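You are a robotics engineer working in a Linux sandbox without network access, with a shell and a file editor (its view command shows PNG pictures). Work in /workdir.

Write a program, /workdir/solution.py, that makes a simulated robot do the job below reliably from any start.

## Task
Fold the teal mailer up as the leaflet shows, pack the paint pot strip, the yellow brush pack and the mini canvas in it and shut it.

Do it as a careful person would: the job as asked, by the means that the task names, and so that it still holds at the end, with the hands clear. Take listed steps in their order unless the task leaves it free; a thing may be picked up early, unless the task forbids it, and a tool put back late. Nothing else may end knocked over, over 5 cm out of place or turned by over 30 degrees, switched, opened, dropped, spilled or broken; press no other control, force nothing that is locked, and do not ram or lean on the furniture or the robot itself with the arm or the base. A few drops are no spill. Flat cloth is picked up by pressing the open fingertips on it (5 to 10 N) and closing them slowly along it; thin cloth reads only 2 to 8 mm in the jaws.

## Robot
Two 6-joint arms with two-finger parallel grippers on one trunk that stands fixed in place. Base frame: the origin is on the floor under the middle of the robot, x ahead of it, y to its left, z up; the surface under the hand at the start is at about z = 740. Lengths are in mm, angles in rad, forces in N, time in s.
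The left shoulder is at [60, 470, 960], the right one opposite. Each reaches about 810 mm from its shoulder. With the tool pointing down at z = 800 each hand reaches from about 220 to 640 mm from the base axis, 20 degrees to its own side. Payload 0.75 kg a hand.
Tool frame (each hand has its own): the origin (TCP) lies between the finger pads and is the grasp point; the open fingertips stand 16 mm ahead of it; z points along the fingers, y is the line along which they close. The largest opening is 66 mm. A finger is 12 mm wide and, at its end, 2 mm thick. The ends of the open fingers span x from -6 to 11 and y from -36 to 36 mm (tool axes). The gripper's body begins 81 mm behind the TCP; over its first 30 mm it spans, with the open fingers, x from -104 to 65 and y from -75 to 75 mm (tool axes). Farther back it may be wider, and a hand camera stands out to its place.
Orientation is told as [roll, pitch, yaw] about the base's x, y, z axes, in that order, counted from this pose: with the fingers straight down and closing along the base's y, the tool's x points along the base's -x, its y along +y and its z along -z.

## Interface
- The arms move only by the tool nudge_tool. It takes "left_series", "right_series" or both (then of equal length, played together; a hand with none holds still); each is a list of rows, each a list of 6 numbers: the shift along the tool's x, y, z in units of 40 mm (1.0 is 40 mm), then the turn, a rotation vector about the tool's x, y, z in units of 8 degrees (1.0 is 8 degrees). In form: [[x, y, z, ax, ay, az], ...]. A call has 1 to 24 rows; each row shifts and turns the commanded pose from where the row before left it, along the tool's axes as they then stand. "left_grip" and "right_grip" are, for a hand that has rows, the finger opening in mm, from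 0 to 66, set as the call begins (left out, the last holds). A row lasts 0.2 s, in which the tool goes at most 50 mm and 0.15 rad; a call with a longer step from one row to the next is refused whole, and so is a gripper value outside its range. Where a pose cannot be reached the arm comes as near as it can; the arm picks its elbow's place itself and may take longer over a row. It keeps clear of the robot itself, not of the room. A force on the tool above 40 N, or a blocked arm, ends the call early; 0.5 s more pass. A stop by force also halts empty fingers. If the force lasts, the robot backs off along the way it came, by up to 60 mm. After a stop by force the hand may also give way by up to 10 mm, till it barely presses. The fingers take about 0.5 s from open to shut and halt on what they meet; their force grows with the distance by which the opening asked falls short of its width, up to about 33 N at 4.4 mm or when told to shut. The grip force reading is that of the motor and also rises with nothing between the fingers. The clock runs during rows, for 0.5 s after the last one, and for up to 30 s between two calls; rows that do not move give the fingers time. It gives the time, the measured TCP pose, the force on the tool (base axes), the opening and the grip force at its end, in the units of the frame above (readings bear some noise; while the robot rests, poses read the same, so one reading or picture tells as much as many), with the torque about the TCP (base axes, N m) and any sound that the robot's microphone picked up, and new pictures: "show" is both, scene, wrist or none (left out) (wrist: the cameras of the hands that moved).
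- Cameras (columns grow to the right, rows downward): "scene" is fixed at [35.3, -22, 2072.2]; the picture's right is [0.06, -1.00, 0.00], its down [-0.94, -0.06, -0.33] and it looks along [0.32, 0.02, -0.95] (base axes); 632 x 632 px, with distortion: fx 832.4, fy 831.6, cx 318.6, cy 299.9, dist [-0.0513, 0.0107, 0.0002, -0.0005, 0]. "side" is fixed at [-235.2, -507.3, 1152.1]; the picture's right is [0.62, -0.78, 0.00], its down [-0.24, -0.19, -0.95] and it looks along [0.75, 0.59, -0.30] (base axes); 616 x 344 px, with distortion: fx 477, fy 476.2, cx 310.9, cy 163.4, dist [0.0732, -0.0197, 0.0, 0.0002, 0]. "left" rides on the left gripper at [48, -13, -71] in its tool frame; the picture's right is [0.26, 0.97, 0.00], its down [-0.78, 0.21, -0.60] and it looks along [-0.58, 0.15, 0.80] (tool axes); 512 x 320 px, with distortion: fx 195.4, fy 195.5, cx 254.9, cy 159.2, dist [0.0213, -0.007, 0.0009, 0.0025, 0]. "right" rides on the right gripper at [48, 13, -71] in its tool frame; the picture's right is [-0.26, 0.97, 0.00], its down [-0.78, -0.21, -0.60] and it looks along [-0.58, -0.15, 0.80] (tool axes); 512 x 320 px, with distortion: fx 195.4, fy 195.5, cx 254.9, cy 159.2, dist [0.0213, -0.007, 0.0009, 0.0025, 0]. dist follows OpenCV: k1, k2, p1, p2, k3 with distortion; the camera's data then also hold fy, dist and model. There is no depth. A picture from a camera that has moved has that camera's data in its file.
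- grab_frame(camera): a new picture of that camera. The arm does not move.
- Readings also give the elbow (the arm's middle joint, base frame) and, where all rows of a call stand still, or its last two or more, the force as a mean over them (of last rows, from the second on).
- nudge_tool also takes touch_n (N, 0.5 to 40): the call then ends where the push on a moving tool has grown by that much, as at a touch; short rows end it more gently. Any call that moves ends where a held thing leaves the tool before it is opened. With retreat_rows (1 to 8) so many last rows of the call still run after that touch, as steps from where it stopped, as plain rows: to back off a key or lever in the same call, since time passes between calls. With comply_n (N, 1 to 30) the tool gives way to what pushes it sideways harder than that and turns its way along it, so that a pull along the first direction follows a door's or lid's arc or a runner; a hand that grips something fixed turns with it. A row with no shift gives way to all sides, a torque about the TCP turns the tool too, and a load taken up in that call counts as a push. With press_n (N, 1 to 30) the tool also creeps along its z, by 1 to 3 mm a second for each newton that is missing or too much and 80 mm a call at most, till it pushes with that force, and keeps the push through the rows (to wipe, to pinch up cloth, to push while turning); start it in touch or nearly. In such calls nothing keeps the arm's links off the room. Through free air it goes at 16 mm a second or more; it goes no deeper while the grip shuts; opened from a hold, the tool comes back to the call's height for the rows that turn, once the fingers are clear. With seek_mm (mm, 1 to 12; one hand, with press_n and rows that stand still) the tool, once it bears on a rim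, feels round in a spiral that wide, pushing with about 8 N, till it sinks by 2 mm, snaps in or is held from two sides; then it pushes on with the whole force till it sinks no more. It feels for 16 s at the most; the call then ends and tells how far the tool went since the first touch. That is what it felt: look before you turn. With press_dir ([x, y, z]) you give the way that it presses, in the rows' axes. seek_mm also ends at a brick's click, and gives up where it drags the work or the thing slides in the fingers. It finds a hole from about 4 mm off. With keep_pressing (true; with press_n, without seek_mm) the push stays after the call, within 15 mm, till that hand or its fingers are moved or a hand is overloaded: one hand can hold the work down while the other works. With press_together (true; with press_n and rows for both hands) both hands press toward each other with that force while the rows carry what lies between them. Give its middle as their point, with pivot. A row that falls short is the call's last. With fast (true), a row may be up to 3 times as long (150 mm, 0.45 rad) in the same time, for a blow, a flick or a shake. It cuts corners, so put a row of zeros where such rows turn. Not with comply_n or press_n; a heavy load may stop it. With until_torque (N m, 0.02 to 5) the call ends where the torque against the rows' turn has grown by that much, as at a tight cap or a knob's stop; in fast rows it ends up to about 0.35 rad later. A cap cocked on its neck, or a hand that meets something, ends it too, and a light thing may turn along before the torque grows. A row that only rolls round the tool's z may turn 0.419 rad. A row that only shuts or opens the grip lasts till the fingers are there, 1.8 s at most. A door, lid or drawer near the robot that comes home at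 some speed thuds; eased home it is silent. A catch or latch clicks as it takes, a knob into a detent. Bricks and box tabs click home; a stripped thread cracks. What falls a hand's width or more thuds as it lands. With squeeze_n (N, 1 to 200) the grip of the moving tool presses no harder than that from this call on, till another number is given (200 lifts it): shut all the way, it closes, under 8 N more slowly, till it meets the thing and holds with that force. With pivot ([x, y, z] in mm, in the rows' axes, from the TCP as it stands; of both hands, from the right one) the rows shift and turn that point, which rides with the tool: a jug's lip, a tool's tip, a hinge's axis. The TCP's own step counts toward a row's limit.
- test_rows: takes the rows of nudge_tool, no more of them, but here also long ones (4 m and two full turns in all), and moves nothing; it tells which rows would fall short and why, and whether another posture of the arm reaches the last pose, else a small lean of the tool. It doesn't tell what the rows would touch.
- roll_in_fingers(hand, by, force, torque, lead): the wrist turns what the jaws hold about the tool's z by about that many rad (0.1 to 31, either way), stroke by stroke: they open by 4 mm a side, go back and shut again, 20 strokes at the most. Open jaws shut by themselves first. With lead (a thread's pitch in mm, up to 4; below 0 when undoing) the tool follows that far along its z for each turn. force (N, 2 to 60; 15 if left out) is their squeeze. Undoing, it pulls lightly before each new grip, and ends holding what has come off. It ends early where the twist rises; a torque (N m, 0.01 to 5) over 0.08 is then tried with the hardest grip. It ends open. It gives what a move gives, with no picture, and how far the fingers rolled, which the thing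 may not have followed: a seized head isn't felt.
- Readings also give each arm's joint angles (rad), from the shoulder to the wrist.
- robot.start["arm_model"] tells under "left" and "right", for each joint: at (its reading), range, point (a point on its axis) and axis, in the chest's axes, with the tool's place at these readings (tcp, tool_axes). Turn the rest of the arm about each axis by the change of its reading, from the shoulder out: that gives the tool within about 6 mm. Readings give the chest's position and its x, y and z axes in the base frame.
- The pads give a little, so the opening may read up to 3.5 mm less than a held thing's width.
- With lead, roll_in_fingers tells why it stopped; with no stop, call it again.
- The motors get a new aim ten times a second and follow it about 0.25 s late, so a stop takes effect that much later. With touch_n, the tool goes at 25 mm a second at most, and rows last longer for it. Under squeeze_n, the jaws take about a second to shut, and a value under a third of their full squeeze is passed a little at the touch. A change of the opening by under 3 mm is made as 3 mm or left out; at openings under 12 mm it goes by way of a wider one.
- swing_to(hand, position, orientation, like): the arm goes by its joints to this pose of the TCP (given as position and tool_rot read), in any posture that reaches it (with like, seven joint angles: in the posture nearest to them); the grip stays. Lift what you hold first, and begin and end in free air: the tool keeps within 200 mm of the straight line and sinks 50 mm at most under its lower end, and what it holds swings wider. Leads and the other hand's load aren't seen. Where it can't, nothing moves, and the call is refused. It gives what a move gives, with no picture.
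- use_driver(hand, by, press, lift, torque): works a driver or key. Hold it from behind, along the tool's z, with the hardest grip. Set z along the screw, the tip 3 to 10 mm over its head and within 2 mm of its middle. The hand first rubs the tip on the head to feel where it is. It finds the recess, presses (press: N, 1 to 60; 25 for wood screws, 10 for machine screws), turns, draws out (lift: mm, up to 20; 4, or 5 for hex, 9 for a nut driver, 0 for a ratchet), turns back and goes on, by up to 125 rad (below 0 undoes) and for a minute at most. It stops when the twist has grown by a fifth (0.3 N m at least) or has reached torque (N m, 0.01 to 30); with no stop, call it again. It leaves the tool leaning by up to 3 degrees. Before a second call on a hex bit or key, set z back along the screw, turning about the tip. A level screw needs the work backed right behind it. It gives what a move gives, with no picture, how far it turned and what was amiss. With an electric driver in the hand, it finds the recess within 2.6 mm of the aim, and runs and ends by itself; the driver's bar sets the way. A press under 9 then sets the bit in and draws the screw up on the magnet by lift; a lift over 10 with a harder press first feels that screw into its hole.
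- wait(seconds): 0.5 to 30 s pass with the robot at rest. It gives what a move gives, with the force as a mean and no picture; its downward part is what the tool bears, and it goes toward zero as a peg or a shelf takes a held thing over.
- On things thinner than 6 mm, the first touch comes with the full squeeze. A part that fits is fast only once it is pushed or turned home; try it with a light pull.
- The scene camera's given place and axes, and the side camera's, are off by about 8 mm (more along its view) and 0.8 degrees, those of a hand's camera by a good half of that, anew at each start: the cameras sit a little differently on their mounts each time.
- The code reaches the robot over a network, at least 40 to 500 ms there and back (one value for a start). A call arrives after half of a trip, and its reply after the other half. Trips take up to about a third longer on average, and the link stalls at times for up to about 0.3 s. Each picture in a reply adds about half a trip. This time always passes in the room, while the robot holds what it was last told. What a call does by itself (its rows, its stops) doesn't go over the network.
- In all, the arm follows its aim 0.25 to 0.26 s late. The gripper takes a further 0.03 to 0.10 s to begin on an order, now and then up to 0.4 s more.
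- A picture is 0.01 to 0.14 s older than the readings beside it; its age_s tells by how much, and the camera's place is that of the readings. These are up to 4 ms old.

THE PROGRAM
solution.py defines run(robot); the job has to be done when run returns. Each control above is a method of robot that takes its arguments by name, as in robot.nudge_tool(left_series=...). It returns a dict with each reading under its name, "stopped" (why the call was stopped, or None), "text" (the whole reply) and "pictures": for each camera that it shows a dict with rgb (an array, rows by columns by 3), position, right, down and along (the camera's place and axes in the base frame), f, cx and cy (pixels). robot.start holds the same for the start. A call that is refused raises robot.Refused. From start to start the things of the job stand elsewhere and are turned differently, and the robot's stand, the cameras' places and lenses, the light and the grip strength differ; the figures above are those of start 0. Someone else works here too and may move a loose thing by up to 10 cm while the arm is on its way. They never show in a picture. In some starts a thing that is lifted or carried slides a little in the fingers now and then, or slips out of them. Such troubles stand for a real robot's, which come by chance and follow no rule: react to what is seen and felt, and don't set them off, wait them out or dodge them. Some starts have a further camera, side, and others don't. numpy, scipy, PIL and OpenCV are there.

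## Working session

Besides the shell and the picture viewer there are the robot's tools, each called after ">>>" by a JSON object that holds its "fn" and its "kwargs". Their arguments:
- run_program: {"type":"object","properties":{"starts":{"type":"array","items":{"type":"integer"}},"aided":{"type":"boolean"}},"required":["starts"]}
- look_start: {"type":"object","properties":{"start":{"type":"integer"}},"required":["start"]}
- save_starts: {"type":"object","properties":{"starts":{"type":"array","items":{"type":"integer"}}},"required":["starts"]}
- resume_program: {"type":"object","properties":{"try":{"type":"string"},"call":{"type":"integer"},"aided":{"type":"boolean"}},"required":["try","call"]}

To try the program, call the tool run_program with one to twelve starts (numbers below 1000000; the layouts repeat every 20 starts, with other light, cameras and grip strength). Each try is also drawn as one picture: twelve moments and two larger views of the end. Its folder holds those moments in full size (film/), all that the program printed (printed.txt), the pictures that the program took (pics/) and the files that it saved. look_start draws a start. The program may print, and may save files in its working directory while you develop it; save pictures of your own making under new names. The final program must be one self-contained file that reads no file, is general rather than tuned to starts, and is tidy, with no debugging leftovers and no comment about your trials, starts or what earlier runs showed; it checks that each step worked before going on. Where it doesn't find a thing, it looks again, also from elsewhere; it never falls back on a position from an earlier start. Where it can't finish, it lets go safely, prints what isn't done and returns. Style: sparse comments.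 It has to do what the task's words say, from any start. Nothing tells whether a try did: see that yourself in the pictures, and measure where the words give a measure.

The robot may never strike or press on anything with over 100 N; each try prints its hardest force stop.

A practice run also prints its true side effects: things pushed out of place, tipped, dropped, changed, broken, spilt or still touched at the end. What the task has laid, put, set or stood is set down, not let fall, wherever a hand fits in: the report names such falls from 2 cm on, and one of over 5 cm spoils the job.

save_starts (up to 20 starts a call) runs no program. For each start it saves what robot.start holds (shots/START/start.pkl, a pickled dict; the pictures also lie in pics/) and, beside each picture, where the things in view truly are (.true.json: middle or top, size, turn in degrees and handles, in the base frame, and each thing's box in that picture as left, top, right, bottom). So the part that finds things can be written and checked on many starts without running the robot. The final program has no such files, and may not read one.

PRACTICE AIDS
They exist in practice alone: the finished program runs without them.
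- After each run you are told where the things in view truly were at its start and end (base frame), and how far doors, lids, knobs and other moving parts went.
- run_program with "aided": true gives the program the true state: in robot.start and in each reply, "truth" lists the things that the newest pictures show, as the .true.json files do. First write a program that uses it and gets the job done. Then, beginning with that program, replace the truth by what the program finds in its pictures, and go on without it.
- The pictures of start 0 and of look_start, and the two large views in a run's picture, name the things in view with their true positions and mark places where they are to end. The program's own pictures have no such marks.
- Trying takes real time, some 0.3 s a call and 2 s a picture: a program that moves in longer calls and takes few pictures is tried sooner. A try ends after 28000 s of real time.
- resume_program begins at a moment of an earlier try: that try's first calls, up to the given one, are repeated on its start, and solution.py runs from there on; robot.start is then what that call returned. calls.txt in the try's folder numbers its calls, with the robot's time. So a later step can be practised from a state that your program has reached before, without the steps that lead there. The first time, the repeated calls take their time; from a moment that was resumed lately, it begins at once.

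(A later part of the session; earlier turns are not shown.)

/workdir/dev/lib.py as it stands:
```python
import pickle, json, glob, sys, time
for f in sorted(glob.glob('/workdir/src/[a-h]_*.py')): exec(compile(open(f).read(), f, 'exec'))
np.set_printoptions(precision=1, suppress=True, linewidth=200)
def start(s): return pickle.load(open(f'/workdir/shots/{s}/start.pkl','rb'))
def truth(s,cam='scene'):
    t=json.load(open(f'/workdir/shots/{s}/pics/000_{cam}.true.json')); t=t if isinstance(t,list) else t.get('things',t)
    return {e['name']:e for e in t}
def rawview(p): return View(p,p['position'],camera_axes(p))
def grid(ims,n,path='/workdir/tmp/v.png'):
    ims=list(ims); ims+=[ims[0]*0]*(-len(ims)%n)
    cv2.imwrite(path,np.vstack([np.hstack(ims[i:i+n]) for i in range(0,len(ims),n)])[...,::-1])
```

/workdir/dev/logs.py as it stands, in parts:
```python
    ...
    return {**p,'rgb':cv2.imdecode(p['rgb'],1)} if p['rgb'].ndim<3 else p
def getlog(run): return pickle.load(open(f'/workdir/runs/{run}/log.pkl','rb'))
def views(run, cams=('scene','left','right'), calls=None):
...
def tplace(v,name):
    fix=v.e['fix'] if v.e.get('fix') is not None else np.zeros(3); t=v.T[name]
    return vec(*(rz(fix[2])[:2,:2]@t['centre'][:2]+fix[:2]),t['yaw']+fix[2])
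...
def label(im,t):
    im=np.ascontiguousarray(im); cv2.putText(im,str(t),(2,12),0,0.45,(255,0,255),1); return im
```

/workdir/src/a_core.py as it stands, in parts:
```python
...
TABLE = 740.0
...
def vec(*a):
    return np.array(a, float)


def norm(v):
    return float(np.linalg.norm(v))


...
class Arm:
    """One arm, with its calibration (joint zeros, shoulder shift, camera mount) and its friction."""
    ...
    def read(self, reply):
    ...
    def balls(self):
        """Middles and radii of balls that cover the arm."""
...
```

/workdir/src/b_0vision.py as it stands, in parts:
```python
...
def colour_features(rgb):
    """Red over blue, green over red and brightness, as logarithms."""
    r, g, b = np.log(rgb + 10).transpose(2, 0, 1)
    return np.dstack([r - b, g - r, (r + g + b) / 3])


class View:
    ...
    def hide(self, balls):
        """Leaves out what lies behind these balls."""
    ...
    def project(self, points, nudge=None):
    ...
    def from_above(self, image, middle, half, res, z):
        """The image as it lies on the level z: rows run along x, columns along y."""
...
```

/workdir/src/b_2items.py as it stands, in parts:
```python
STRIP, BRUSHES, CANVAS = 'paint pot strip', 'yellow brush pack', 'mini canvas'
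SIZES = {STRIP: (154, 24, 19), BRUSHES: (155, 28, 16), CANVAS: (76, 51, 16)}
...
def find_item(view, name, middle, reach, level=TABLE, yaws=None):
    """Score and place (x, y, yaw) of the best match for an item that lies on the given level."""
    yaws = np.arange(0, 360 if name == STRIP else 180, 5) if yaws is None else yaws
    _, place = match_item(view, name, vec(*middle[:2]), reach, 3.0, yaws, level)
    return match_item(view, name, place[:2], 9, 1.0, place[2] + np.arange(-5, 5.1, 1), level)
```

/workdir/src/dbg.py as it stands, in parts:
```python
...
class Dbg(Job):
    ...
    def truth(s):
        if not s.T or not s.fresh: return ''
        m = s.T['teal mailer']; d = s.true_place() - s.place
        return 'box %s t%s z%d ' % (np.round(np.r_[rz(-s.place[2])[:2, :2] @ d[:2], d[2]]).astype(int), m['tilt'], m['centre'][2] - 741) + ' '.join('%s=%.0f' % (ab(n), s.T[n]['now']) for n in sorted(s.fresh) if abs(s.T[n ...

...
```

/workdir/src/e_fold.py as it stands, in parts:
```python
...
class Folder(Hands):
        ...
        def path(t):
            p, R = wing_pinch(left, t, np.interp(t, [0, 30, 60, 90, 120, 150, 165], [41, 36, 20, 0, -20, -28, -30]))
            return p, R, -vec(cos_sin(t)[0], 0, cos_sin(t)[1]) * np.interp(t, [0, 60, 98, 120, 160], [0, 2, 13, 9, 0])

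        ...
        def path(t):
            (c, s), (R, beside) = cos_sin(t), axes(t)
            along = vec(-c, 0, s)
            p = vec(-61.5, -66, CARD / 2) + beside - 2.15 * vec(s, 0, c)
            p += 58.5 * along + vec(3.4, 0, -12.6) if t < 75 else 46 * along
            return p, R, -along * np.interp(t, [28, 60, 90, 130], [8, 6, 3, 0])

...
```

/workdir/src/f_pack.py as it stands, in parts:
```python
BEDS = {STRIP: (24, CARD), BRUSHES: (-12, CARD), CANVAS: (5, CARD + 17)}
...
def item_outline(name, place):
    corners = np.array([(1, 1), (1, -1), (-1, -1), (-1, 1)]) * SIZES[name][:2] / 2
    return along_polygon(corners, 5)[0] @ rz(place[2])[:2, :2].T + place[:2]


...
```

View /workdir/tmp/v.png

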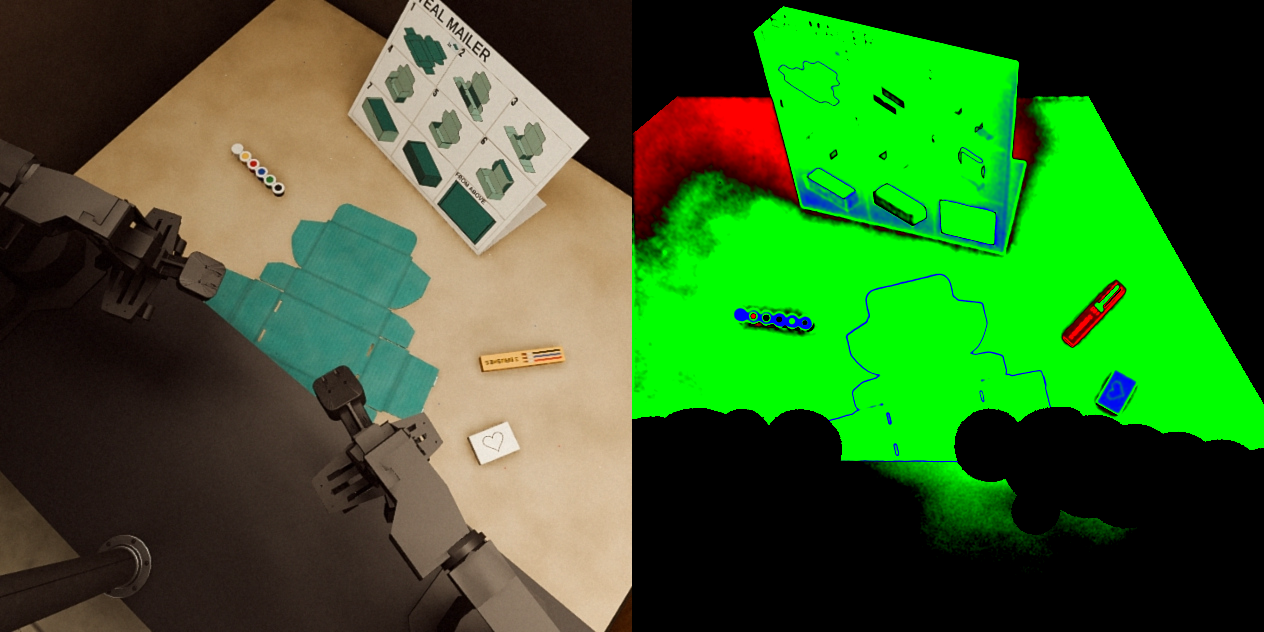

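```bash
cd /workdir; ls dev shots | tr '\n' ' '; sed -n 1,75p src/b_0vision.py
```

```text
dev: base0.py base1.py dry.py e1.py e2.py e3.py e4.py e5.py ed.py hand.py kin0.py lib.py logs.py mk mont.py opt.py prim.py scan.py stages.py sum surveys.py tr.py vis0.py x1.py x10.py x11.py x12.py x13.py x14.py x15.py x16.py x17.py x18.py x19.py x2.py x20.py x21.py x22.py x23.py x24.py x25.py x26.py x27.py x28.py x29.py x3.py x30.py x31.py x32.py x33.py x34.py x35.py x4.py x5.py x6.py x7.py x8.py x9.py x_sprung.py  shots: 0 1 10 11 12 13 14 15 16 17 18 19 2 3 4 5 6 7 8 9 

CARD = 2.7
HALF_OUTLINE = [(-110, 0), (-113, 7), (-120, 10), (-120, 101), (-117.8, 102), (-116, 133), (-102, 157), (-67, 157),
                (-61.5, 155), (-61.5, 163), (-58, 164), (-55, 226.7), (55, 226.7), (58, 164), (61.5, 163),
                (61.5, 155), (67, 157), (102, 157), (116, 133), (118, 102), (122, 95), (125, 100), (129, 107.5),
                (136, 117), (148, 127.5), (172, 141.5), (216, 141.5), (233, 94), (240.5, 93), (241, 88), (274, 88),
                (283, 85.5), (289.5, 79), (292, 70), (292, 0)]
OUTLINE = np.array(HALF_OUTLINE + [(u, -v) for u, v in HALF_OUTLINE[-2:0:-1]], float)

SIDES = {1: 'left', -1: 'right'}


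class Panel:
    """A panel of the flat blank: u runs from the front wall to the lid, v to the left."""

    def __init__(self, parent, hinge, outward, outline):
        self.parent, self.outline = parent, np.array(outline, float)
        self.corners = np.concatenate([np.linspace(a, b, int(norm(b - a) / 60) + 1, endpoint=False)
                                       for a, b in zip(self.outline, np.roll(self.outline, -1, 0))])
        self.hinge, self.outward = vec(*hinge, CARD / 2), vec(*outward, 0)


def make_panels():
    whole = lambda half: half + [(u, -v) for u, v in half[::-1] if v]
    panels = {
        'base': Panel(None, (0, 0), (0, 0), whole([(-61.5, 103.2), (61.5, 103.2)])),
        'front wall': Panel('base', (-61.5, 0), (-1, 0),
                            whole([(-110, 0), (-113, 7), (-120, 10), (-120, 100), (-61.5, 100)])),
        'back wall': Panel('base', (61.5, 0), (1, 0), whole([(61.5, 100), (120.4, 100)])),
        'lid': Panel('back wall', (120.4, 0), (1, 0), whole([(120.4, 92), (240.2, 92)])),
        'tuck flap': Panel('lid', (240.2, 0), (1, 0), whole([(240.2, 88), (274, 88), (283, 85.5), (289.5, 79),
                                                             (292, 70)]))}
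    ear = [(64, 100), (67, 157), (102, 157), (116, 133), (118, 100)]
    wing = [(123, 92), (125, 100), (129, 107.5), (136, 117), (148, 127.5), (172, 141.5), (216, 141.5), (233, 92)]
    for s, side in SIDES.items():
        for name, parent, hinge, outline in (
                ('front ear', 'front wall', 100, [(-u, v) for u, v in ear]),
                ('back ear', 'back wall', 100, ear),
                ('outer wall', 'base', 103.2, [(-61.5, 103.2), (-61.5, 162.4), (61.5, 162.4), (61.5, 103.2)]),
                ('wall top', side + ' outer wall', 162.4, [(-60, 162.4), (-58, 169.1), (58, 169.1), (60, 162.4)]),
                ('inner wall', side + ' wall top', 169.1, [(-58, 169.1), (-55, 226.7), (55, 226.7), (58, 169.1)]),
                ('lid wing', 'lid', 92, wing)):
            panels[side + ' ' + name] = Panel(parent, (0, s * hinge), (0, s), [(u, s * v) for u, v in outline])
    return panels


PANELS = make_panels()


def folded(angles):
    """For each panel the turn and shift that take it from the flat blank to its folded place."""
    frames = {'base': (np.eye(3), np.zeros(3))}
    for name, panel in PANELS.items():
        if panel.parent:
            R, t = frames[panel.parent]
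            E = turn(1, -panel.outward[0] * np.radians(angles.get(name, 0))) if panel.outward[0] else \
                turn(0, panel.outward[1] * np.radians(angles.get(name, 0)))
            frames[name] = R @ E, t + R @ (panel.hinge - E @ panel.hinge)
    return frames


def colour_features(rgb):
    """Red over blue, green over red and brightness, as logarithms."""
    r, g, b = np.log(rgb + 10).transpose(2, 0, 1)
    return np.dstack([r - b, g - r, (r + g + b) / 3])


class View:
    """A picture with the best known pose of its camera. card is 1 on teal, -1 on the backdrop and near 0 elsewhere."""

    def __init__(self, picture, place, axes):
        self.lens = {k: picture[k] for k in ('f', 'cx', 'cy')}
        self.lens.update(fy=picture.get('fy', picture['f']), dist=picture.get('dist', np.zeros(5)))
        self.c, self.R = place, axes
```

>>> {"fn": "save_starts", "kwargs": {"starts": [100,101,102,103,104,105,106,107,108,109,110,111,112,113,114,115,116,117,118,119]}}

```text
shots/100: start.pkl, pics/000_scene.true.json, pics/000_right.true.json, pics/000_left.true.json, pics/000_side.true.json
shots/101: start.pkl, pics/000_scene.true.json, pics/000_right.true.json, pics/000_left.true.json, pics/000_side.true.json
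shots/102: start.pkl, pics/000_scene.true.json, pics/000_right.true.json, pics/000_left.true.json, pics/000_side.true.json
shots/103: start.pkl, pics/000_scene.true.json, pics/000_right.true.json, pics/000_left.true.json, pics/000_side.true.json
shots/104: start.pkl, pics/000_scene.true.json, pics/000_right.true.json, pics/000_left.true.json, pics/000_side.true.json
shots/105: start.pkl, pics/000_scene.true.json, pics/000_right.true.json, pics/000_left.true.json, pics/000_side.true.json
shots/106: start.pkl, pics/000_scene.true.json, pics/000_right.true.json, pics/000_left.true.json, pics/000_side.true.json
shots/107: start.pkl, pics/000_scene.true.json, pics/000_right.true.json, pics/000_left.true.json, pics/000_side.true.json
shots/108: start.pkl, pics/000_scene.true.json, pics/000_right.true.json, pics/000_left.true.json, pics/000_side.true.json
shots/109: start.pkl, pics/000_scene.true.json, pics/000_right.true.json, pics/000_left.true.json, pics/000_side.true.json
shots/110: start.pkl, pics/000_scene.true.json, pics/000_right.true.json, pics/000_left.true.json, pics/000_side.true.json
shots/111: start.pkl, pics/000_scene.true.json, pics/000_right.true.json, pics/000_left.true.json, pics/000_side.true.json
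shots/112: start.pkl, pics/000_scene.true.json, pics/000_right.true.json, pics/000_left.true.json, pics/000_side.true.json
shots/113: start.pkl, pics/000_scene.true.json, pics/000_right.true.json, pics/000_left.true.json, pics/000_side.true.json
shots/114: start.pkl, pics/000_scene.true.json, pics/000_right.true.json, pics/000_left.true.json, pics/000_side.true.json
shots/115: start.pkl, pics/000_scene.true.json, pics/000_right.true.json, pics/000_left.true.json, pics/000_side.true.json
shots/116: start.pkl, pics/000_scene.true.json, pics/000_right.true.json, pics/000_left.true.json, pics/000_side.true.json
shots/117: start.pkl, pics/000_scene.true.json, pics/000_right.true.json, pics/000_left.true.json, pics/000_side.true.json
shots/118: start.pkl, pics/000_scene.true.json, pics/000_right.true.json, pics/000_left.true.json, pics/000_side.true.json
shots/119: start.pkl, pics/000_scene.true.json, pics/000_right.true.json, pics/000_left.true.json, pics/000_side.true.json
```

>>> {"fn": "save_starts", "kwargs": {"starts": [120,121,122,123,124,125,126,127,128,129,130,131,132,133,134,135,136,137,138,139]}}

```text
shots/120: start.pkl, pics/000_scene.true.json, pics/000_right.true.json, pics/000_left.true.json, pics/000_side.true.json
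shots/121: start.pkl, pics/000_scene.true.json, pics/000_right.true.json, pics/000_left.true.json, pics/000_side.true.json
shots/122: start.pkl, pics/000_scene.true.json, pics/000_right.true.json, pics/000_left.true.json, pics/000_side.true.json
shots/123: start.pkl, pics/000_scene.true.json, pics/000_right.true.json, pics/000_left.true.json, pics/000_side.true.json
shots/124: start.pkl, pics/000_scene.true.json, pics/000_right.true.json, pics/000_left.true.json, pics/000_side.true.json
shots/125: start.pkl, pics/000_scene.true.json, pics/000_right.true.json, pics/000_left.true.json, pics/000_side.true.json
shots/126: start.pkl, pics/000_scene.true.json, pics/000_right.true.json, pics/000_left.true.json, pics/000_side.true.json
shots/127: start.pkl, pics/000_scene.true.json, pics/000_right.true.json, pics/000_left.true.json, pics/000_side.true.json
shots/128: start.pkl, pics/000_scene.true.json, pics/000_right.true.json, pics/000_left.true.json, pics/000_side.true.json
shots/129: start.pkl, pics/000_scene.true.json, pics/000_right.true.json, pics/000_left.true.json, pics/000_side.true.json
shots/130: start.pkl, pics/000_scene.true.json, pics/000_right.true.json, pics/000_left.true.json, pics/000_side.true.json
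shots/131: start.pkl, pics/000_scene.true.json, pics/000_right.true.json, pics/000_left.true.json, pics/000_side.true.json
shots/132: start.pkl, pics/000_scene.true.json, pics/000_right.true.json, pics/000_left.true.json, pics/000_side.true.json
shots/133: start.pkl, pics/000_scene.true.json, pics/000_right.true.json, pics/000_left.true.json, pics/000_side.true.json
shots/134: start.pkl, pics/000_scene.true.json, pics/000_right.true.json, pics/000_left.true.json, pics/000_side.true.json
shots/135: start.pkl, pics/000_scene.true.json, pics/000_right.true.json, pics/000_left.true.json, pics/000_side.true.json
shots/136: start.pkl, pics/000_scene.true.json, pics/000_right.true.json, pics/000_left.true.json, pics/000_side.true.json
shots/137: start.pkl, pics/000_scene.true.json, pics/000_right.true.json, pics/000_left.true.json, pics/000_side.true.json
shots/138: start.pkl, pics/000_scene.true.json, pics/000_right.true.json, pics/000_left.true.json, pics/000_side.true.json
shots/139: start.pkl, pics/000_scene.true.json, pics/000_right.true.json, pics/000_left.true.json, pics/000_side.true.json
```

>>> {"fn": "save_starts", "kwargs": {"starts": [140,141,142,143,144,145,146,147,148,149,150,151,152,153,154,155,156,157,158,159]}}

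```text
shots/140: start.pkl, pics/000_scene.true.json, pics/000_right.true.json, pics/000_left.true.json, pics/000_side.true.json
shots/141: start.pkl, pics/000_scene.true.json, pics/000_right.true.json, pics/000_left.true.json, pics/000_side.true.json
shots/142: start.pkl, pics/000_scene.true.json, pics/000_right.true.json, pics/000_left.true.json, pics/000_side.true.json
shots/143: start.pkl, pics/000_scene.true.json, pics/000_right.true.json, pics/000_left.true.json, pics/000_side.true.json
shots/144: start.pkl, pics/000_scene.true.json, pics/000_right.true.json, pics/000_left.true.json, pics/000_side.true.json
shots/145: start.pkl, pics/000_scene.true.json, pics/000_right.true.json, pics/000_left.true.json, pics/000_side.true.json
shots/146: start.pkl, pics/000_scene.true.json, pics/000_right.true.json, pics/000_left.true.json, pics/000_side.true.json
shots/147: start.pkl, pics/000_scene.true.json, pics/000_right.true.json, pics/000_left.true.json, pics/000_side.true.json
shots/148: start.pkl, pics/000_scene.true.json, pics/000_right.true.json, pics/000_left.true.json, pics/000_side.true.json
shots/149: start.pkl, pics/000_scene.true.json, pics/000_right.true.json, pics/000_left.true.json, pics/000_side.true.json
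shots/150: start.pkl, pics/000_scene.true.json, pics/000_right.true.json, pics/000_left.true.json, pics/000_side.true.json
shots/151: start.pkl, pics/000_scene.true.json, pics/000_right.true.json, pics/000_left.true.json, pics/000_side.true.json
shots/152: start.pkl, pics/000_scene.true.json, pics/000_right.true.json, pics/000_left.true.json, pics/000_side.true.json
shots/153: start.pkl, pics/000_scene.true.json, pics/000_right.true.json, pics/000_left.true.json, pics/000_side.true.json
shots/154: start.pkl, pics/000_scene.true.json, pics/000_right.true.json, pics/000_left.true.json, pics/000_side.true.json
shots/155: start.pkl, pics/000_scene.true.json, pics/000_right.true.json, pics/000_left.true.json, pics/000_side.true.json
shots/156: start.pkl, pics/000_scene.true.json, pics/000_right.true.json, pics/000_left.true.json, pics/000_side.true.json
shots/157: start.pkl, pics/000_scene.true.json, pics/000_right.true.json, pics/000_left.true.json, pics/000_side.true.json
shots/158: start.pkl, pics/000_scene.true.json, pics/000_right.true.json, pics/000_left.true.json, pics/000_side.true.json
shots/159: start.pkl, pics/000_scene.true.json, pics/000_right.true.json, pics/000_left.true.json, pics/000_side.true.json
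```

```bash
cd /workdir; sed -n 75,240p src/b_0vision.py; cat src/b_1mailer.py
```

```text
        self.c, self.R = place, axes
        self.rgb = cv2.GaussianBlur(picture['rgb'].astype(np.float32), (0, 0), 0.7)
        self.table = self.table_colour()
        warm, _, light = (colour_features(self.rgb) - self.table).transpose(2, 0, 1)
        teal = (self.rgb[..., 1] - self.rgb[..., 0]) / (self.rgb[..., 1] + self.rgb[..., 0] + 20)
        backdrop = (teal < 0.03) & (((warm > -0.17) & (light > -1.1)) | (light > -0.2))
        self.card = np.float32(np.where(teal > 0.12, 1, np.where(backdrop, -1, 0.1 * (light < -1.4))))

    def hide(self, balls):
        """Leaves out what lies behind these balls."""
        hidden = np.zeros(self.card.shape, np.uint8)
        for middle, radius in balls:
            if self.depth(middle) > 1.2 * radius:
                cv2.circle(hidden, tuple(int(x) for x in np.clip(self.project(middle), -9000, 9000)),
                           int(self.lens['f'] * radius / self.depth(middle)), 1, -1)
        self.card[hidden > 0], self.rgb[hidden > 0] = 0, 0

    def project(self, points, nudge=None):
        c, R = (self.c, self.R) if nudge is None else (self.c + nudge[:3], expm(nudge[3:]) @ self.R)
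        X = (points - c) @ R
        depth = np.maximum(X[..., 2], 1)
        x, y = X[..., 0] / depth, X[..., 1] / depth
        k1, k2, p1, p2, k3 = self.lens['dist']
        r2 = np.minimum(x * x + y * y, 3.2)
        g = 1 + r2 * (k1 + r2 * (k2 + r2 * k3))
        return np.stack([self.lens['f'] * (x * g + 2 * p1 * x * y + p2 * (r2 + 2 * x * x)) + self.lens['cx'],
                         self.lens['fy'] * (y * g + p1 * (r2 + 2 * y * y) + 2 * p2 * x * y) + self.lens['cy']], -1)

    def depth(self, points):
        return (points - self.c) @ self.R[:, 2]

    def mm_per_pixel(self, place):
        return norm(self.c - vec(place[0], place[1], TABLE + 30)) / self.lens['f']

    def nudge(self, d):
        self.c, self.R = self.c + d[:3], expm(d[3:]) @ self.R

    def table_colour(self):
        features = colour_features(self.rgb[::4, ::4]).reshape(-1, 3)
        warm, green, light = features.T
        table = (warm > 0.25) & (warm < 1.2) & (green < 0) & (green > -0.45) & (light > 4.4)
        return np.float32(np.median(features[table], 0) if table.sum() > 200 else (0.5, -0.2, 5))

    def from_above(self, image, middle, half, res, z):
        """The image as it lies on the level z: rows run along x, columns along y."""
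        ticks = np.arange(-half, half + 1e-6, res)
        x, y = np.meshgrid(middle[0] + ticks, middle[1] + ticks, indexing='ij')
        points = np.stack([x, y, np.full_like(x, z)], -1)
        pixels = np.where(self.depth(points)[..., None] > 20, self.project(points), -9)
        return sample(image, pixels)


def sample(image, pixels):
    pixels = pixels.astype(np.float32)
    return cv2.remap(image, pixels[..., 0], pixels[..., 1], cv2.INTER_LINEAR, borderValue=(np.nan,) * 4)


def along_polygon(corners, spacing):
    """Points on a polygon's sides, and the sides' directions."""
    points, ways = [], []
    for a, b in zip(corners, np.roll(corners, -1, 0)):
        n = int(norm(b - a) / spacing)
        points += [a + (b - a) * (i + 0.5) / n for i in range(n)]
        ways += [unit(b - a)] * n
    return np.array(points), np.array(ways)


def on_table(place, points):
    """From the mailer's frame (x, y, yaw in degrees) to the base frame."""
    return vec(place[0], place[1], TABLE) + points @ rz(place[2]).T


def search_blank(view, middle, half, yaws):
    """Coarse place of the flat blank, by matching its shape."""
    res = 5.0
    card = np.nan_to_num(view.from_above(view.card, middle, half, res, TABLE + CARD))
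    area, pad, best = np.sum(card > 0.5), 66, (0, None)
    score = np.pad(np.where(card < 0, card / 2, card * (card > 0.5)), pad)
    for yaw in yaws:
        shape = np.zeros((2 * pad + 1,) * 2, np.uint8)
        corners = OUTLINE @ rz(yaw)[:2, :2].T / res + pad
        cv2.fillPoly(shape, [np.round(corners[:, ::-1] * 16).astype(np.int32)], 1, shift=4)
        match = cv2.matchTemplate(score, shape.astype(np.float32), cv2.TM_CCORR)
        i, j = np.unravel_index(match.argmax(), match.shape)
        if match[i, j] > best[0]:
            best = match[i, j], vec(middle[0] - half + i * res, middle[1] - half + j * res, yaw)
    return best[1] if best[0] > max(0.6 * area, 400) else None


def edge_normals(view, points, ways):
    at = view.project(points)
    t = view.project(points + ways) - at
    return at, np.c_[-t[:, 1], t[:, 0]] / (np.linalg.norm(t, axis=1)[:, None] + 1e-9)


def card_edges(view, at, normal, radius):
    """Where the card ends and the backdrop begins, looked for along each outward normal."""
    d = np.arange(-radius - 3, radius + 3.01, 0.5)
    lines = at[:, None] + normal[:, None] * d[None, :, None]
    red, card = sample(view.rgb, lines)[..., 0], sample(view.card, lines)
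    rise = (red[:, 8:-4] - red[:, 4:-8]) / (np.maximum(red[:, 12:], red[:, 8:-4]) + 60)
    inside = np.nan_to_num(card[:, :-12])
    shadow = (inside < 0.5) & (np.maximum.accumulate(inside, 1) > 0.9)
    ok = (inside > 0.05) & ~shadow & (card[:, 12:] < -0.5)
    score = np.nan_to_num(rise) * (1 - 0.3 * (d[6:-6] / radius) ** 2)
    k, i = np.clip((score * ok).argmax(1), 1, score.shape[1] - 2), np.arange(len(at))
    a, b, c = score[i, k - 1], score[i, k], score[i, k + 1]
    offset = d[6:-6][k] + 0.25 * np.clip((c - a) / (2 * b - a - c + 1e-9), -1, 1)
    return ok[i, k] & (b > 0.08) & (b >= np.maximum(a, c)), at + normal * offset[:, None]


def fit_camera_to_blank(view, place, radii=(16, 11, 7, 4, 3, 3)):
    """Moves the view's camera till the blank's outline fits. Returns the fit's information matrix."""
    flat, ways = along_polygon(OUTLINE, 4)
    points = on_table(place, np.c_[flat, np.full(len(flat), CARD)])
    ways = np.c_[ways, np.zeros(len(ways))] @ rz(place[2]).T
    outward = np.cross([0, 0, 1.0], ways)
    scale = vec(1, 1, 1, 0.005, 0.005, 0.005)
    for radius in radii:
        at, normal = edge_normals(view, points, ways)
        normal *= np.sign(np.sum(normal * (view.project(points + outward) - at), 1))[:, None]
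        good, target = card_edges(view, at, normal, radius)
        good &= view.depth(points) > 20
        if good.sum() < 50:
            return None
        damping = 0.3 if radius > 8 else 0.02
        fit = least_squares(lambda x: np.r_[np.sum((view.project(points[good], x * scale) - target[good])
                                                   * normal[good], 1), x * damping],
                            np.zeros(6), loss='cauchy', f_scale=max(0.5, radius / 5))
        view.nudge(fit.x * scale)
    if np.median(np.abs(fit.fun[:-6])) > 0.5:
        return None
    J = fit.jac / scale
    return J.T @ J


def sight_blank(view, place, half=450, spread=9):
    """The camera's pose in the blank's frame and the weight of that measurement, or None."""
    found = search_blank(view, place, half, place[2] + np.arange(-spread, spread + 1, 3))
    if found is None:
        return None
    c, R = view.c, view.R
    information = fit_camera_to_blank(view, found)
    if information is None:
        return None
    rays = (on_table(found, np.array([[0, 0, 0], [0, 99, 0], [0, -99, 0]])) - view.c) @ view.R @ R.T
    middle, a, b = c + rays * (TABLE - c[2]) / rays[:, 2:]
    seen = vec(middle[0], middle[1], np.degrees(np.arctan2(b[0] - a[0], a[1] - b[1])))
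    M = rz(found[2])
    frame = np.kron(np.eye(2), M)
    floor = np.diag(np.r_[[0.7] * 3, np.radians([0.2] * 3)] ** 2)
    covariance = frame.T @ np.linalg.inv(information) @ frame * 4 + floor
    return (M.T @ (view.c - vec(found[0], found[1], TABLE)), M.T @ view.R,
            np.linalg.inv(np.linalg.cholesky(covariance)), seen)


def sight_error(sight, c, R, place):
    M = rz(place[2])
    return sight[2] @ np.r_[M.T @ (c - vec(place[0], place[1], TABLE)) - sight[0], logm(M.T @ R @ sight[1].T)]


HINGES = [name for name, panel in PANELS.items() if panel.parent]
PANEL_EDGES = {name: [np.c_[a, np.zeros(len(a))] for a in along_polygon(panel.outline, 5)]
               for name, panel in PANELS.items()}


def faces(view, place, angles):
    """For each panel the turn and shift that take its outline to the face that the camera sees."""
    M, out = rz(place[2]), {}
    for name, (R, t) in folded(angles).items():
        R, t = M @ R, vec(place[0], place[1], TABLE) + M @ t
        out[name] = R, t + R[:, 2] * CARD * ((view.c - t) @ R[:, 2] > 0)
    return out


def silhouette(view, place, angles):
    mask = np.zeros(view.card.shape, np.uint8)
    for name, (R, t) in faces(view, place, angles).items():
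        corners = PANELS[name].corners @ R[:, :2].T + t
        if view.depth(corners).min() > 20:
            cv2.fillPoly(mask, [np.int32(np.clip(view.project(corners), -9000, 9000) * 16)], 1, shift=4)
    return mask


def overlap(views, place, angles):
    """Teal area within the model's silhouette, less the area of backdrop within it, in square mm."""
    return sum(view.card[silhouette(view, place, angles) > 0].sum() * view.mm_per_pixel(place) ** 2 for view in views)


def search_mailer(view, place, angles, reach, spread):
    """Coarse place of the part-folded mailer, by matching its silhouette."""
    res, pad, z = 5.0, 68, TABLE + 20
    n = int(reach / res)
    card = np.nan_to_num(view.from_above(view.card, place, (n + pad) * res, res, z))
    best = 0, place
    for yaw in place[2] + np.arange(-spread, spread + 1, 3):
        shape = view.from_above(np.float32(silhouette(view, vec(*place[:2], yaw), angles)), place, pad * res, res, z)
        match = cv2.matchTemplate(card, np.nan_to_num(shape), cv2.TM_CCORR)
        i, j = np.unravel_index(match.argmax(), match.shape)
        if match[i, j] > best[0]:
            best = match[i, j], vec(place[0] + (i - n) * res, place[1] + (j - n) * res, yaw)
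    return best[1]


def silhouette_edges(view, place, angles, radius):
    """For each panel: those of its points that lie on the silhouette, where they are seen, and the normals there."""
    mask = np.float32(cv2.morphologyEx(silhouette(view, place, angles), cv2.MORPH_CLOSE, np.ones((5, 5))))
    found = {}
    for name, (R, t) in faces(view, place, angles).items():
        points, ways = PANEL_EDGES[name]
        at, normal = edge_normals(view, points @ R.T + t, ways @ R.T)
        behind, ahead = sample(mask, np.stack([at - 2.5 * normal, at + 2.5 * normal]))
        normal *= np.sign(np.nan_to_num(behind - ahead))[:, None]
        good, target = card_edges(view, at, normal, max(3, round(radius / view.mm_per_pixel(place))))
        good &= (np.abs(behind - ahead) > 0.9) & (view.depth(points @ R.T + t) > 20)
        if good.any():
            found[name] = points[good], target[good], normal[good]
    return found


def search_angles(views, place, angles, choices):
    """Tries each group's other angles, and takes them where the silhouette then fits clearly better."""
    def score(trial):
        return overlap(views, place, trial) - 4 * sum(abs(trial[name] - angles[name]) for name in HINGES)

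    best, top = angles, score(angles)
    for group in choices + choices[:2]:
        for choice in group:
            trial = {**best, **choice}
            gain = score(trial) - top
            if gain > 200:
                best, top = trial, top + gain
    return best


def fit_mailer(views, place, angles, loose, radii=(14, 9, 6, 4)):
    """Place and hinge angles that fit the silhouette's edges, and the number of edge points that agree."""
    mean = np.r_[place, [angles[name] for name in HINGES]]
    sigma = np.r_[20, 20, 10, [5 if name in loose else 0.7 for name in HINGES]]
    z, agreeing = np.zeros(len(mean)), 0

    def state(z):
        x = mean + z * sigma
        return x[:3], dict(zip(HINGES, x[3:]))

    def errors(z):
        out = [z]
        for view, found in zip(views, edges):
            frames = faces(view, *state(z))
            if found:
                points = np.concatenate([e[0] @ frames[name][0].T + frames[name][1] for name, e in found.items()])
                target, normal = (np.concatenate([e[k] for e in found.values()]) for k in (1, 2))
                e = np.sum((view.project(points) - target) * normal, 1) * view.mm_per_pixel(place) / 1.5
                out.append(e / (1 + e * e / (radius / 4) ** 2) ** 0.35)
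        return np.concatenate(out)

    for radius in radii:
        edges = [silhouette_edges(view, *state(z), radius) for view in views]
        fit = least_squares(errors, z, method='lm', xtol=1e-2, ftol=1e-3, max_nfev=200)
        z, agreeing = fit.x, np.sum(np.abs(fit.fun[len(z):]) < 1)
    return state(z) + (agreeing,)
```

```bash
cd /workdir; cat > dev/items.py <<'E'
exec(open('/workdir/dev/logs.py').read())
import os
from multiprocessing import Pool
cv2.setNumThreads(1)
if len(sys.argv)>2: exec(open(sys.argv[2]).read())
def one(s):
    st=start(s); arms=[Arm(h,st) for h in ('left','right')]; v=rawview(st['pictures']['scene'])
    for a in arms: v.hide(a.balls())
    T={}
    for cam in ('left','right','scene'): T.update(truth(s,cam))
    out=[]
    for name in SIZES:
        if name not in T: out.append((np.nan,np.nan,None)); continue
        t=vec(*T[name]['centre'][:2],T[name]['yaw'])
        sc,p=find_item(v,name,t,36)
        if norm((p-t)[:2])>45 or abs((p[2]-t[2]+90)%180-90)>9: sc=-1
        w=rawview(st['pictures']['scene'])
        for a in arms: w.hide(a.balls())
        # paint the item over with the table round it
        m=np.zeros(w.card.shape,np.uint8); o=item_outline(name,p if sc>0 else t)
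        cv2.fillConvexPoly(m,cv2.convexHull(np.int32(np.concatenate([w.project(np.c_[o,np.full(len(o),z)]) for z in (740,760)]))),1); m=cv2.dilate(m,np.ones((9,9)))
        w.rgb=np.float32(cv2.inpaint(np.uint8(w.rgb),m,3,cv2.INPAINT_TELEA))
        f=max([find_item(w,name,(480,y),300) for y in (300,-300)],key=lambda m:m[0])
        out.append((float(sc),float(f[0]),f[1]))
    return s,out
if __name__=='__main__':
    S=eval(sys.argv[1]); R=Pool(2).map(one,S)
    for k,name in enumerate(SIZES):
        t=np.array([r[1][k][0] for r in R]); f=np.array([r[1][k][1] for r in R])
        print(name,'true pct',np.round(np.nanpercentile(t,[0,5,25,50]),2).tolist(),'false',np.round(np.nanpercentile(f,[50,75,95,100]),2).tolist())
        print('  low',[(S[i],round(t[i],2)) for i in np.argsort(t)[:7]])
        print('  false',[(S[i],round(f[i],2),round(t[i],2),R[i][1][k][2][:2].astype(int).tolist()) for i in np.argsort(-np.nan_to_num(f))[:6]])
E
time python3 dev/items.py "list(range(20))+list(range(100,160))" | sed 's/np.float64//g'
```

```text
paint pot strip true pct [-1.0, -1.0, 0.14, 0.51] false [0.09, 0.15, 0.22, 0.26]
  low [(0, (-1.0)), (1, (-1.0)), (7, (-1.0)), (10, (-1.0)), (107, (-1.0)), (108, (-1.0)), (116, (-1.0))]
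  false [(138, (0.26), (0.57), [758, -145]), (112, (0.24), (0.21), [744, -183]), (156, (0.23), (-1.0), [702, -63]), (127, (0.22), (0.47), [700, -136]), (147, (0.22), (0.64), [700, -150]), (132, (0.21), (-1.0), [705, -182])]
yellow brush pack true pct [-1.0, -1.0, 0.15, 0.41] false [0.07, 0.07, 0.39, 0.52]
  low [(14, (-1.0)), (103, (-1.0)), (111, (-1.0)), (127, (-1.0)), (122, (-1.0)), (133, (-1.0)), (157, (-1.0))]
  false [(152, (0.52), (0.6), [789, 273]), (144, (0.51), (0.51), [778, 385]), (104, (0.45), (0.4), [789, 388]), (12, (0.44), (0.49), [789, 311]), (109, (0.39), (0.15), [525, -342]), (132, (0.35), (0.52), [789, 279])]
mini canvas true pct [-1.0, -1.0, -1.0, -0.15] false [-0.16, -0.05, 0.09, 0.2]
  low [(1, (-1.0)), (4, (-1.0)), (10, (-1.0)), (8, (-1.0)), (15, (-1.0)), (18, (-1.0)), (17, (-1.0))]
  false [(18, (0.2), (-1.0), [179, 195]), (143, (0.17), (0.7), [764, -117]), (118, (0.13), (-1.0), [213, 175]), (152, (0.1), (-1.0), [782, -172]), (147, (0.09), (-0.49), [769, -126]), (102, (0.08), (-1.0), [752, -97])]
real	1m17.389s
user	2m31.021s
sys	0m1.136s
```

```bash
cd /workdir; cat > tmp/a.py <<'E'
exec(open('/workdir/dev/logs.py').read())
ims=[]
for s in (152,144,104,12,109,132):
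    st=start(s); v=rawview(st['pictures']['scene'])
    ims.append(label(cv2.resize(st['pictures']['scene']['rgb'],(316,316)),s))
    f=colour_features(np.nan_to_num(v.from_above(v.rgb,vec(480,0),632,4.0,756)))-v.table
    ims.append(np.uint8(np.clip(f*(250,500,100)+128,0,255))[:316,:316][::-1,::-1])
grid(ims,4)
E
python3 tmp/a.py
```

```text
(no output)
```

View /workdir/tmp/v.png

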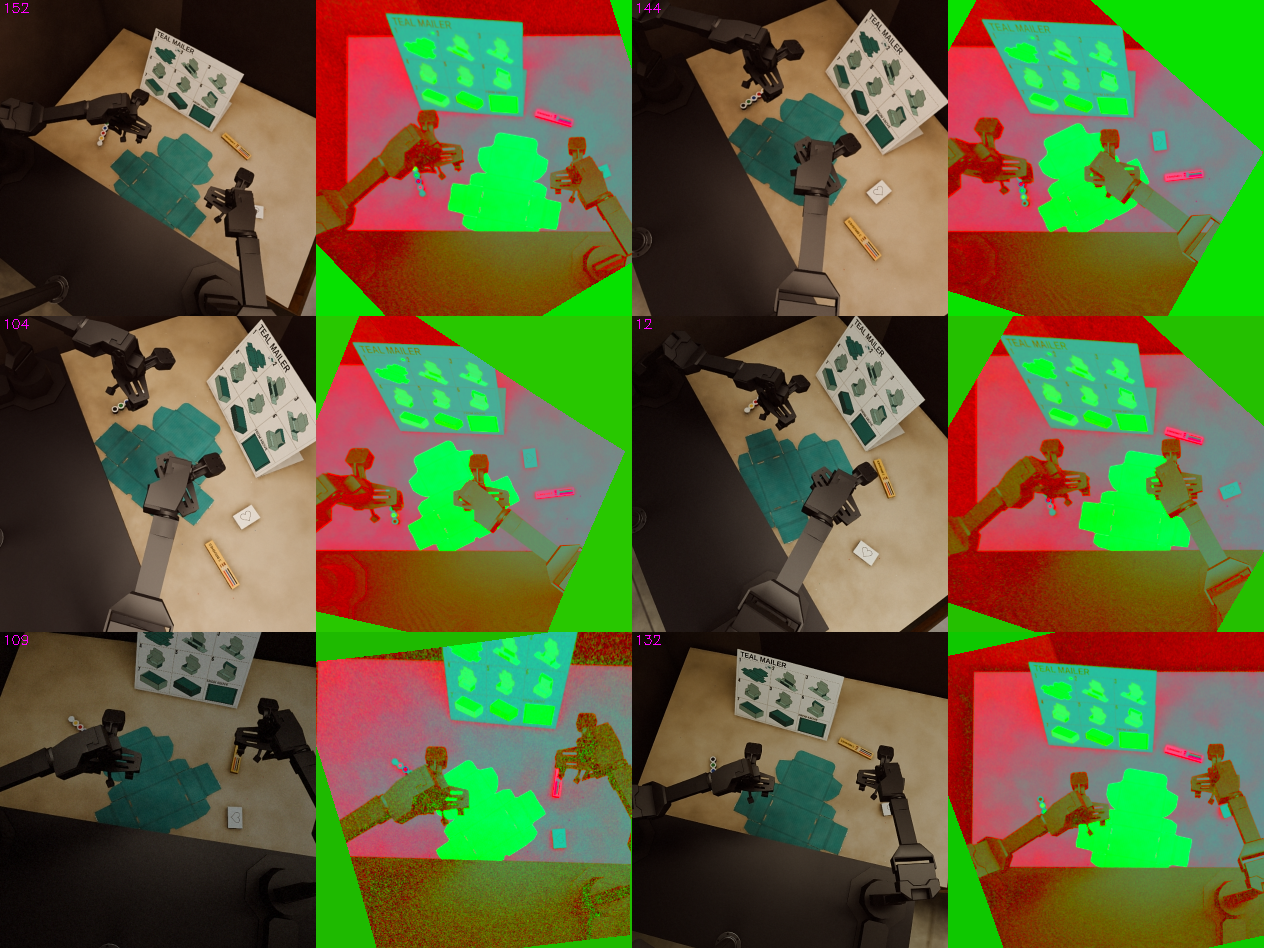

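```bash
cd /workdir; cat > dev/items2.py <<'E'
exec(open('/workdir/dev/logs.py').read())
import os,re
from multiprocessing import Pool
cv2.setNumThreads(1)
if len(sys.argv)>2: exec(open(sys.argv[2]).read())
AB={'pps':STRIP,'ybp':BRUSHES,'mc':CANVAS}
def one(run):
    L=open(f'/workdir/runs/{run}/lines.txt').read()
    want={}
    for n,k,a,rest in re.findall(r'(\d+) (locate|spot) (pps|ybp|mc) (.*)',L):
        n=int(n); m=int(rest.split()[-1]) if k=='locate' else 1
        for c in range(n-m+1,n+1): want[c]=(k,AB[a])
    log=getlog(run)
    for e in log:
        if e['pictures'] and e['where'][-2:]==['spot','spot'] and e['n'] not in want:
            prev=[c for c in want if c<e['n']]; want[e['n']]=('spot',want[max(prev)][1])
    out=[]
    for v in views(run,calls=want):
        k,name=want[v.n]
        if name not in v.T or name not in {t['name'] for t in v.e['truth']}: continue
        t=tplace(v,name); z=v.T[name]['centre'][2]-SIZES[name][2]/2; level=TABLE if z<741.5 else TABLE+BEDS[name][1]
        sc,p=find_item(v,name,t,60,level); err=norm((p-t)[:2]); ye=abs((p[2]-t[2]+90)%180-90)
        f=(np.nan,None)
        if k=='locate':
            fs=[find_item(v,name,(480,y),300) for y in (300,-300)]
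            f=max([m for m in fs if norm((m[1]-t)[:2])>45]+[(-1,None)],key=lambda m:m[0])
        out.append((run,v.n,k+' '+('scene' if v.cam=='scene' else 'hand')+(' tray' if level>TABLE else ''),name,float(sc),float(err),float(ye),float(f[0])))
    return out
if __name__=='__main__':
    runs=sorted(os.path.basename(r) for p in sys.argv[1].split(',') for r in glob.glob('/workdir/runs/'+p)); R=sum(Pool(2).map(one,runs,1),[])
    pickle.dump(R,open('/workdir/tmp/items2.pkl','wb'))
    for name in SIZES:
        for kind in sorted({r[2] for r in R}):
            X=[r for r in R if r[2]==kind and r[3]==name]
            if not X: continue
            a=np.array([r[4:] for r in X]); P=lambda x,q: np.round(np.nanpercentile(x,q),2).tolist()
            print(name[:6],kind,len(X),'score',P(a[:,0],[0,10,50]),'err',P(a[:,1],[50,90,100]),'false',P(a[:,3],[90,100]) if 'locate' in kind else '','low',[(r[0][2:].replace('_start','/'),r[1],round(r[4],2),round(r[5])) for r in sorted(X,key=lambda r:r[4])[:2]])
E
time python3 dev/items2.py '070*,077*,078*'
```

```text
paint  locate hand 14 score [0.0, 0.0, 0.32] err [50.37, 97.58, 97.58] false [0.17, 0.29] low [('0/1', 374, 0.0, 98), ('0/16', 383, 0.0, 98)]
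paint  locate scene 59 score [0.0, 0.26, 0.69] err [1.0, 2.05, 45.31] false [0.19, 0.22] low [('8/29', 416, 0.0, 45), ('0/16', 379, 0.02, 23)]
paint  locate scene tray 5 score [0.49, 0.52, 0.63] err [1.0, 2.24, 2.24] false [0.14, 0.14] low [('7/14', 464, 0.49, 1), ('7/13', 442, 0.57, 2)]
paint  spot hand 83 score [0.19, 0.47, 0.79] err [2.0, 3.52, 4.12] false  low [('8/23', 22, 0.19, 2), ('7/12', 22, 0.3, 3)]
paint  spot hand tray 19 score [0.09, 0.19, 0.74] err [2.83, 4.39, 5.39] false  low [('7/13', 426, 0.09, 5), ('8/17', 426, 0.1, 2)]
yellow locate hand 34 score [0.0, 0.0, 0.21] err [56.22, 97.58, 97.58] false [0.08, 0.08] low [('0/1', 405, 0.0, 98), ('0/4', 42, 0.0, 98)]
yellow locate scene 74 score [0.03, 0.09, 0.41] err [3.8, 13.75, 70.6] false [0.38, 0.56] low [('8/27', 402, 0.03, 71), ('0/4', 39, 0.04, 31)]
yellow locate scene tray 3 score [0.57, 0.58, 0.63] err [0.0, 0.8, 1.0] false [-1.0, -1.0] low [('0/1', 439, 0.57, 0), ('8/18', 494, 0.63, 1)]
yellow spot hand 91 score [0.25, 0.39, 0.59] err [2.24, 5.1, 43.19] false  low [('0/0', 42, 0.25, 43), ('8/15', 52, 0.27, 6)]
yellow spot hand tray 26 score [0.47, 0.56, 0.74] err [2.12, 6.09, 16.03] false  low [('8/18', 501, 0.47, 16), ('8/18', 510, 0.49, 15)]
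mini c locate hand 44 score [-3.0, -3.0, -1.86] err [89.45, 97.58, 97.58] false [-0.0, 0.38] low [('0/1', 471, -3.0, 98), ('0/16', 443, -3.0, 98)]
mini c locate scene 75 score [-2.2, -0.94, 0.65] err [1.41, 85.8, 97.58] false [-0.0, 0.22] low [('8/17', 476, -2.2, 82), ('8/27', 436, -1.94, 98)]
mini c spot hand 86 score [-0.83, 0.4, 0.6] err [2.0, 2.91, 76.84] false  low [('7/14', 44, -0.83, 77), ('8/29', 74, 0.25, 1)]
mini c spot hand tray 15 score [0.45, 0.55, 0.56] err [2.0, 3.1, 3.16] false  low [('0/6', 460, 0.45, 3), ('7/14', 531, 0.55, 1)]
real	2m23.662s
user	4m21.452s
sys	0m1.488s
```

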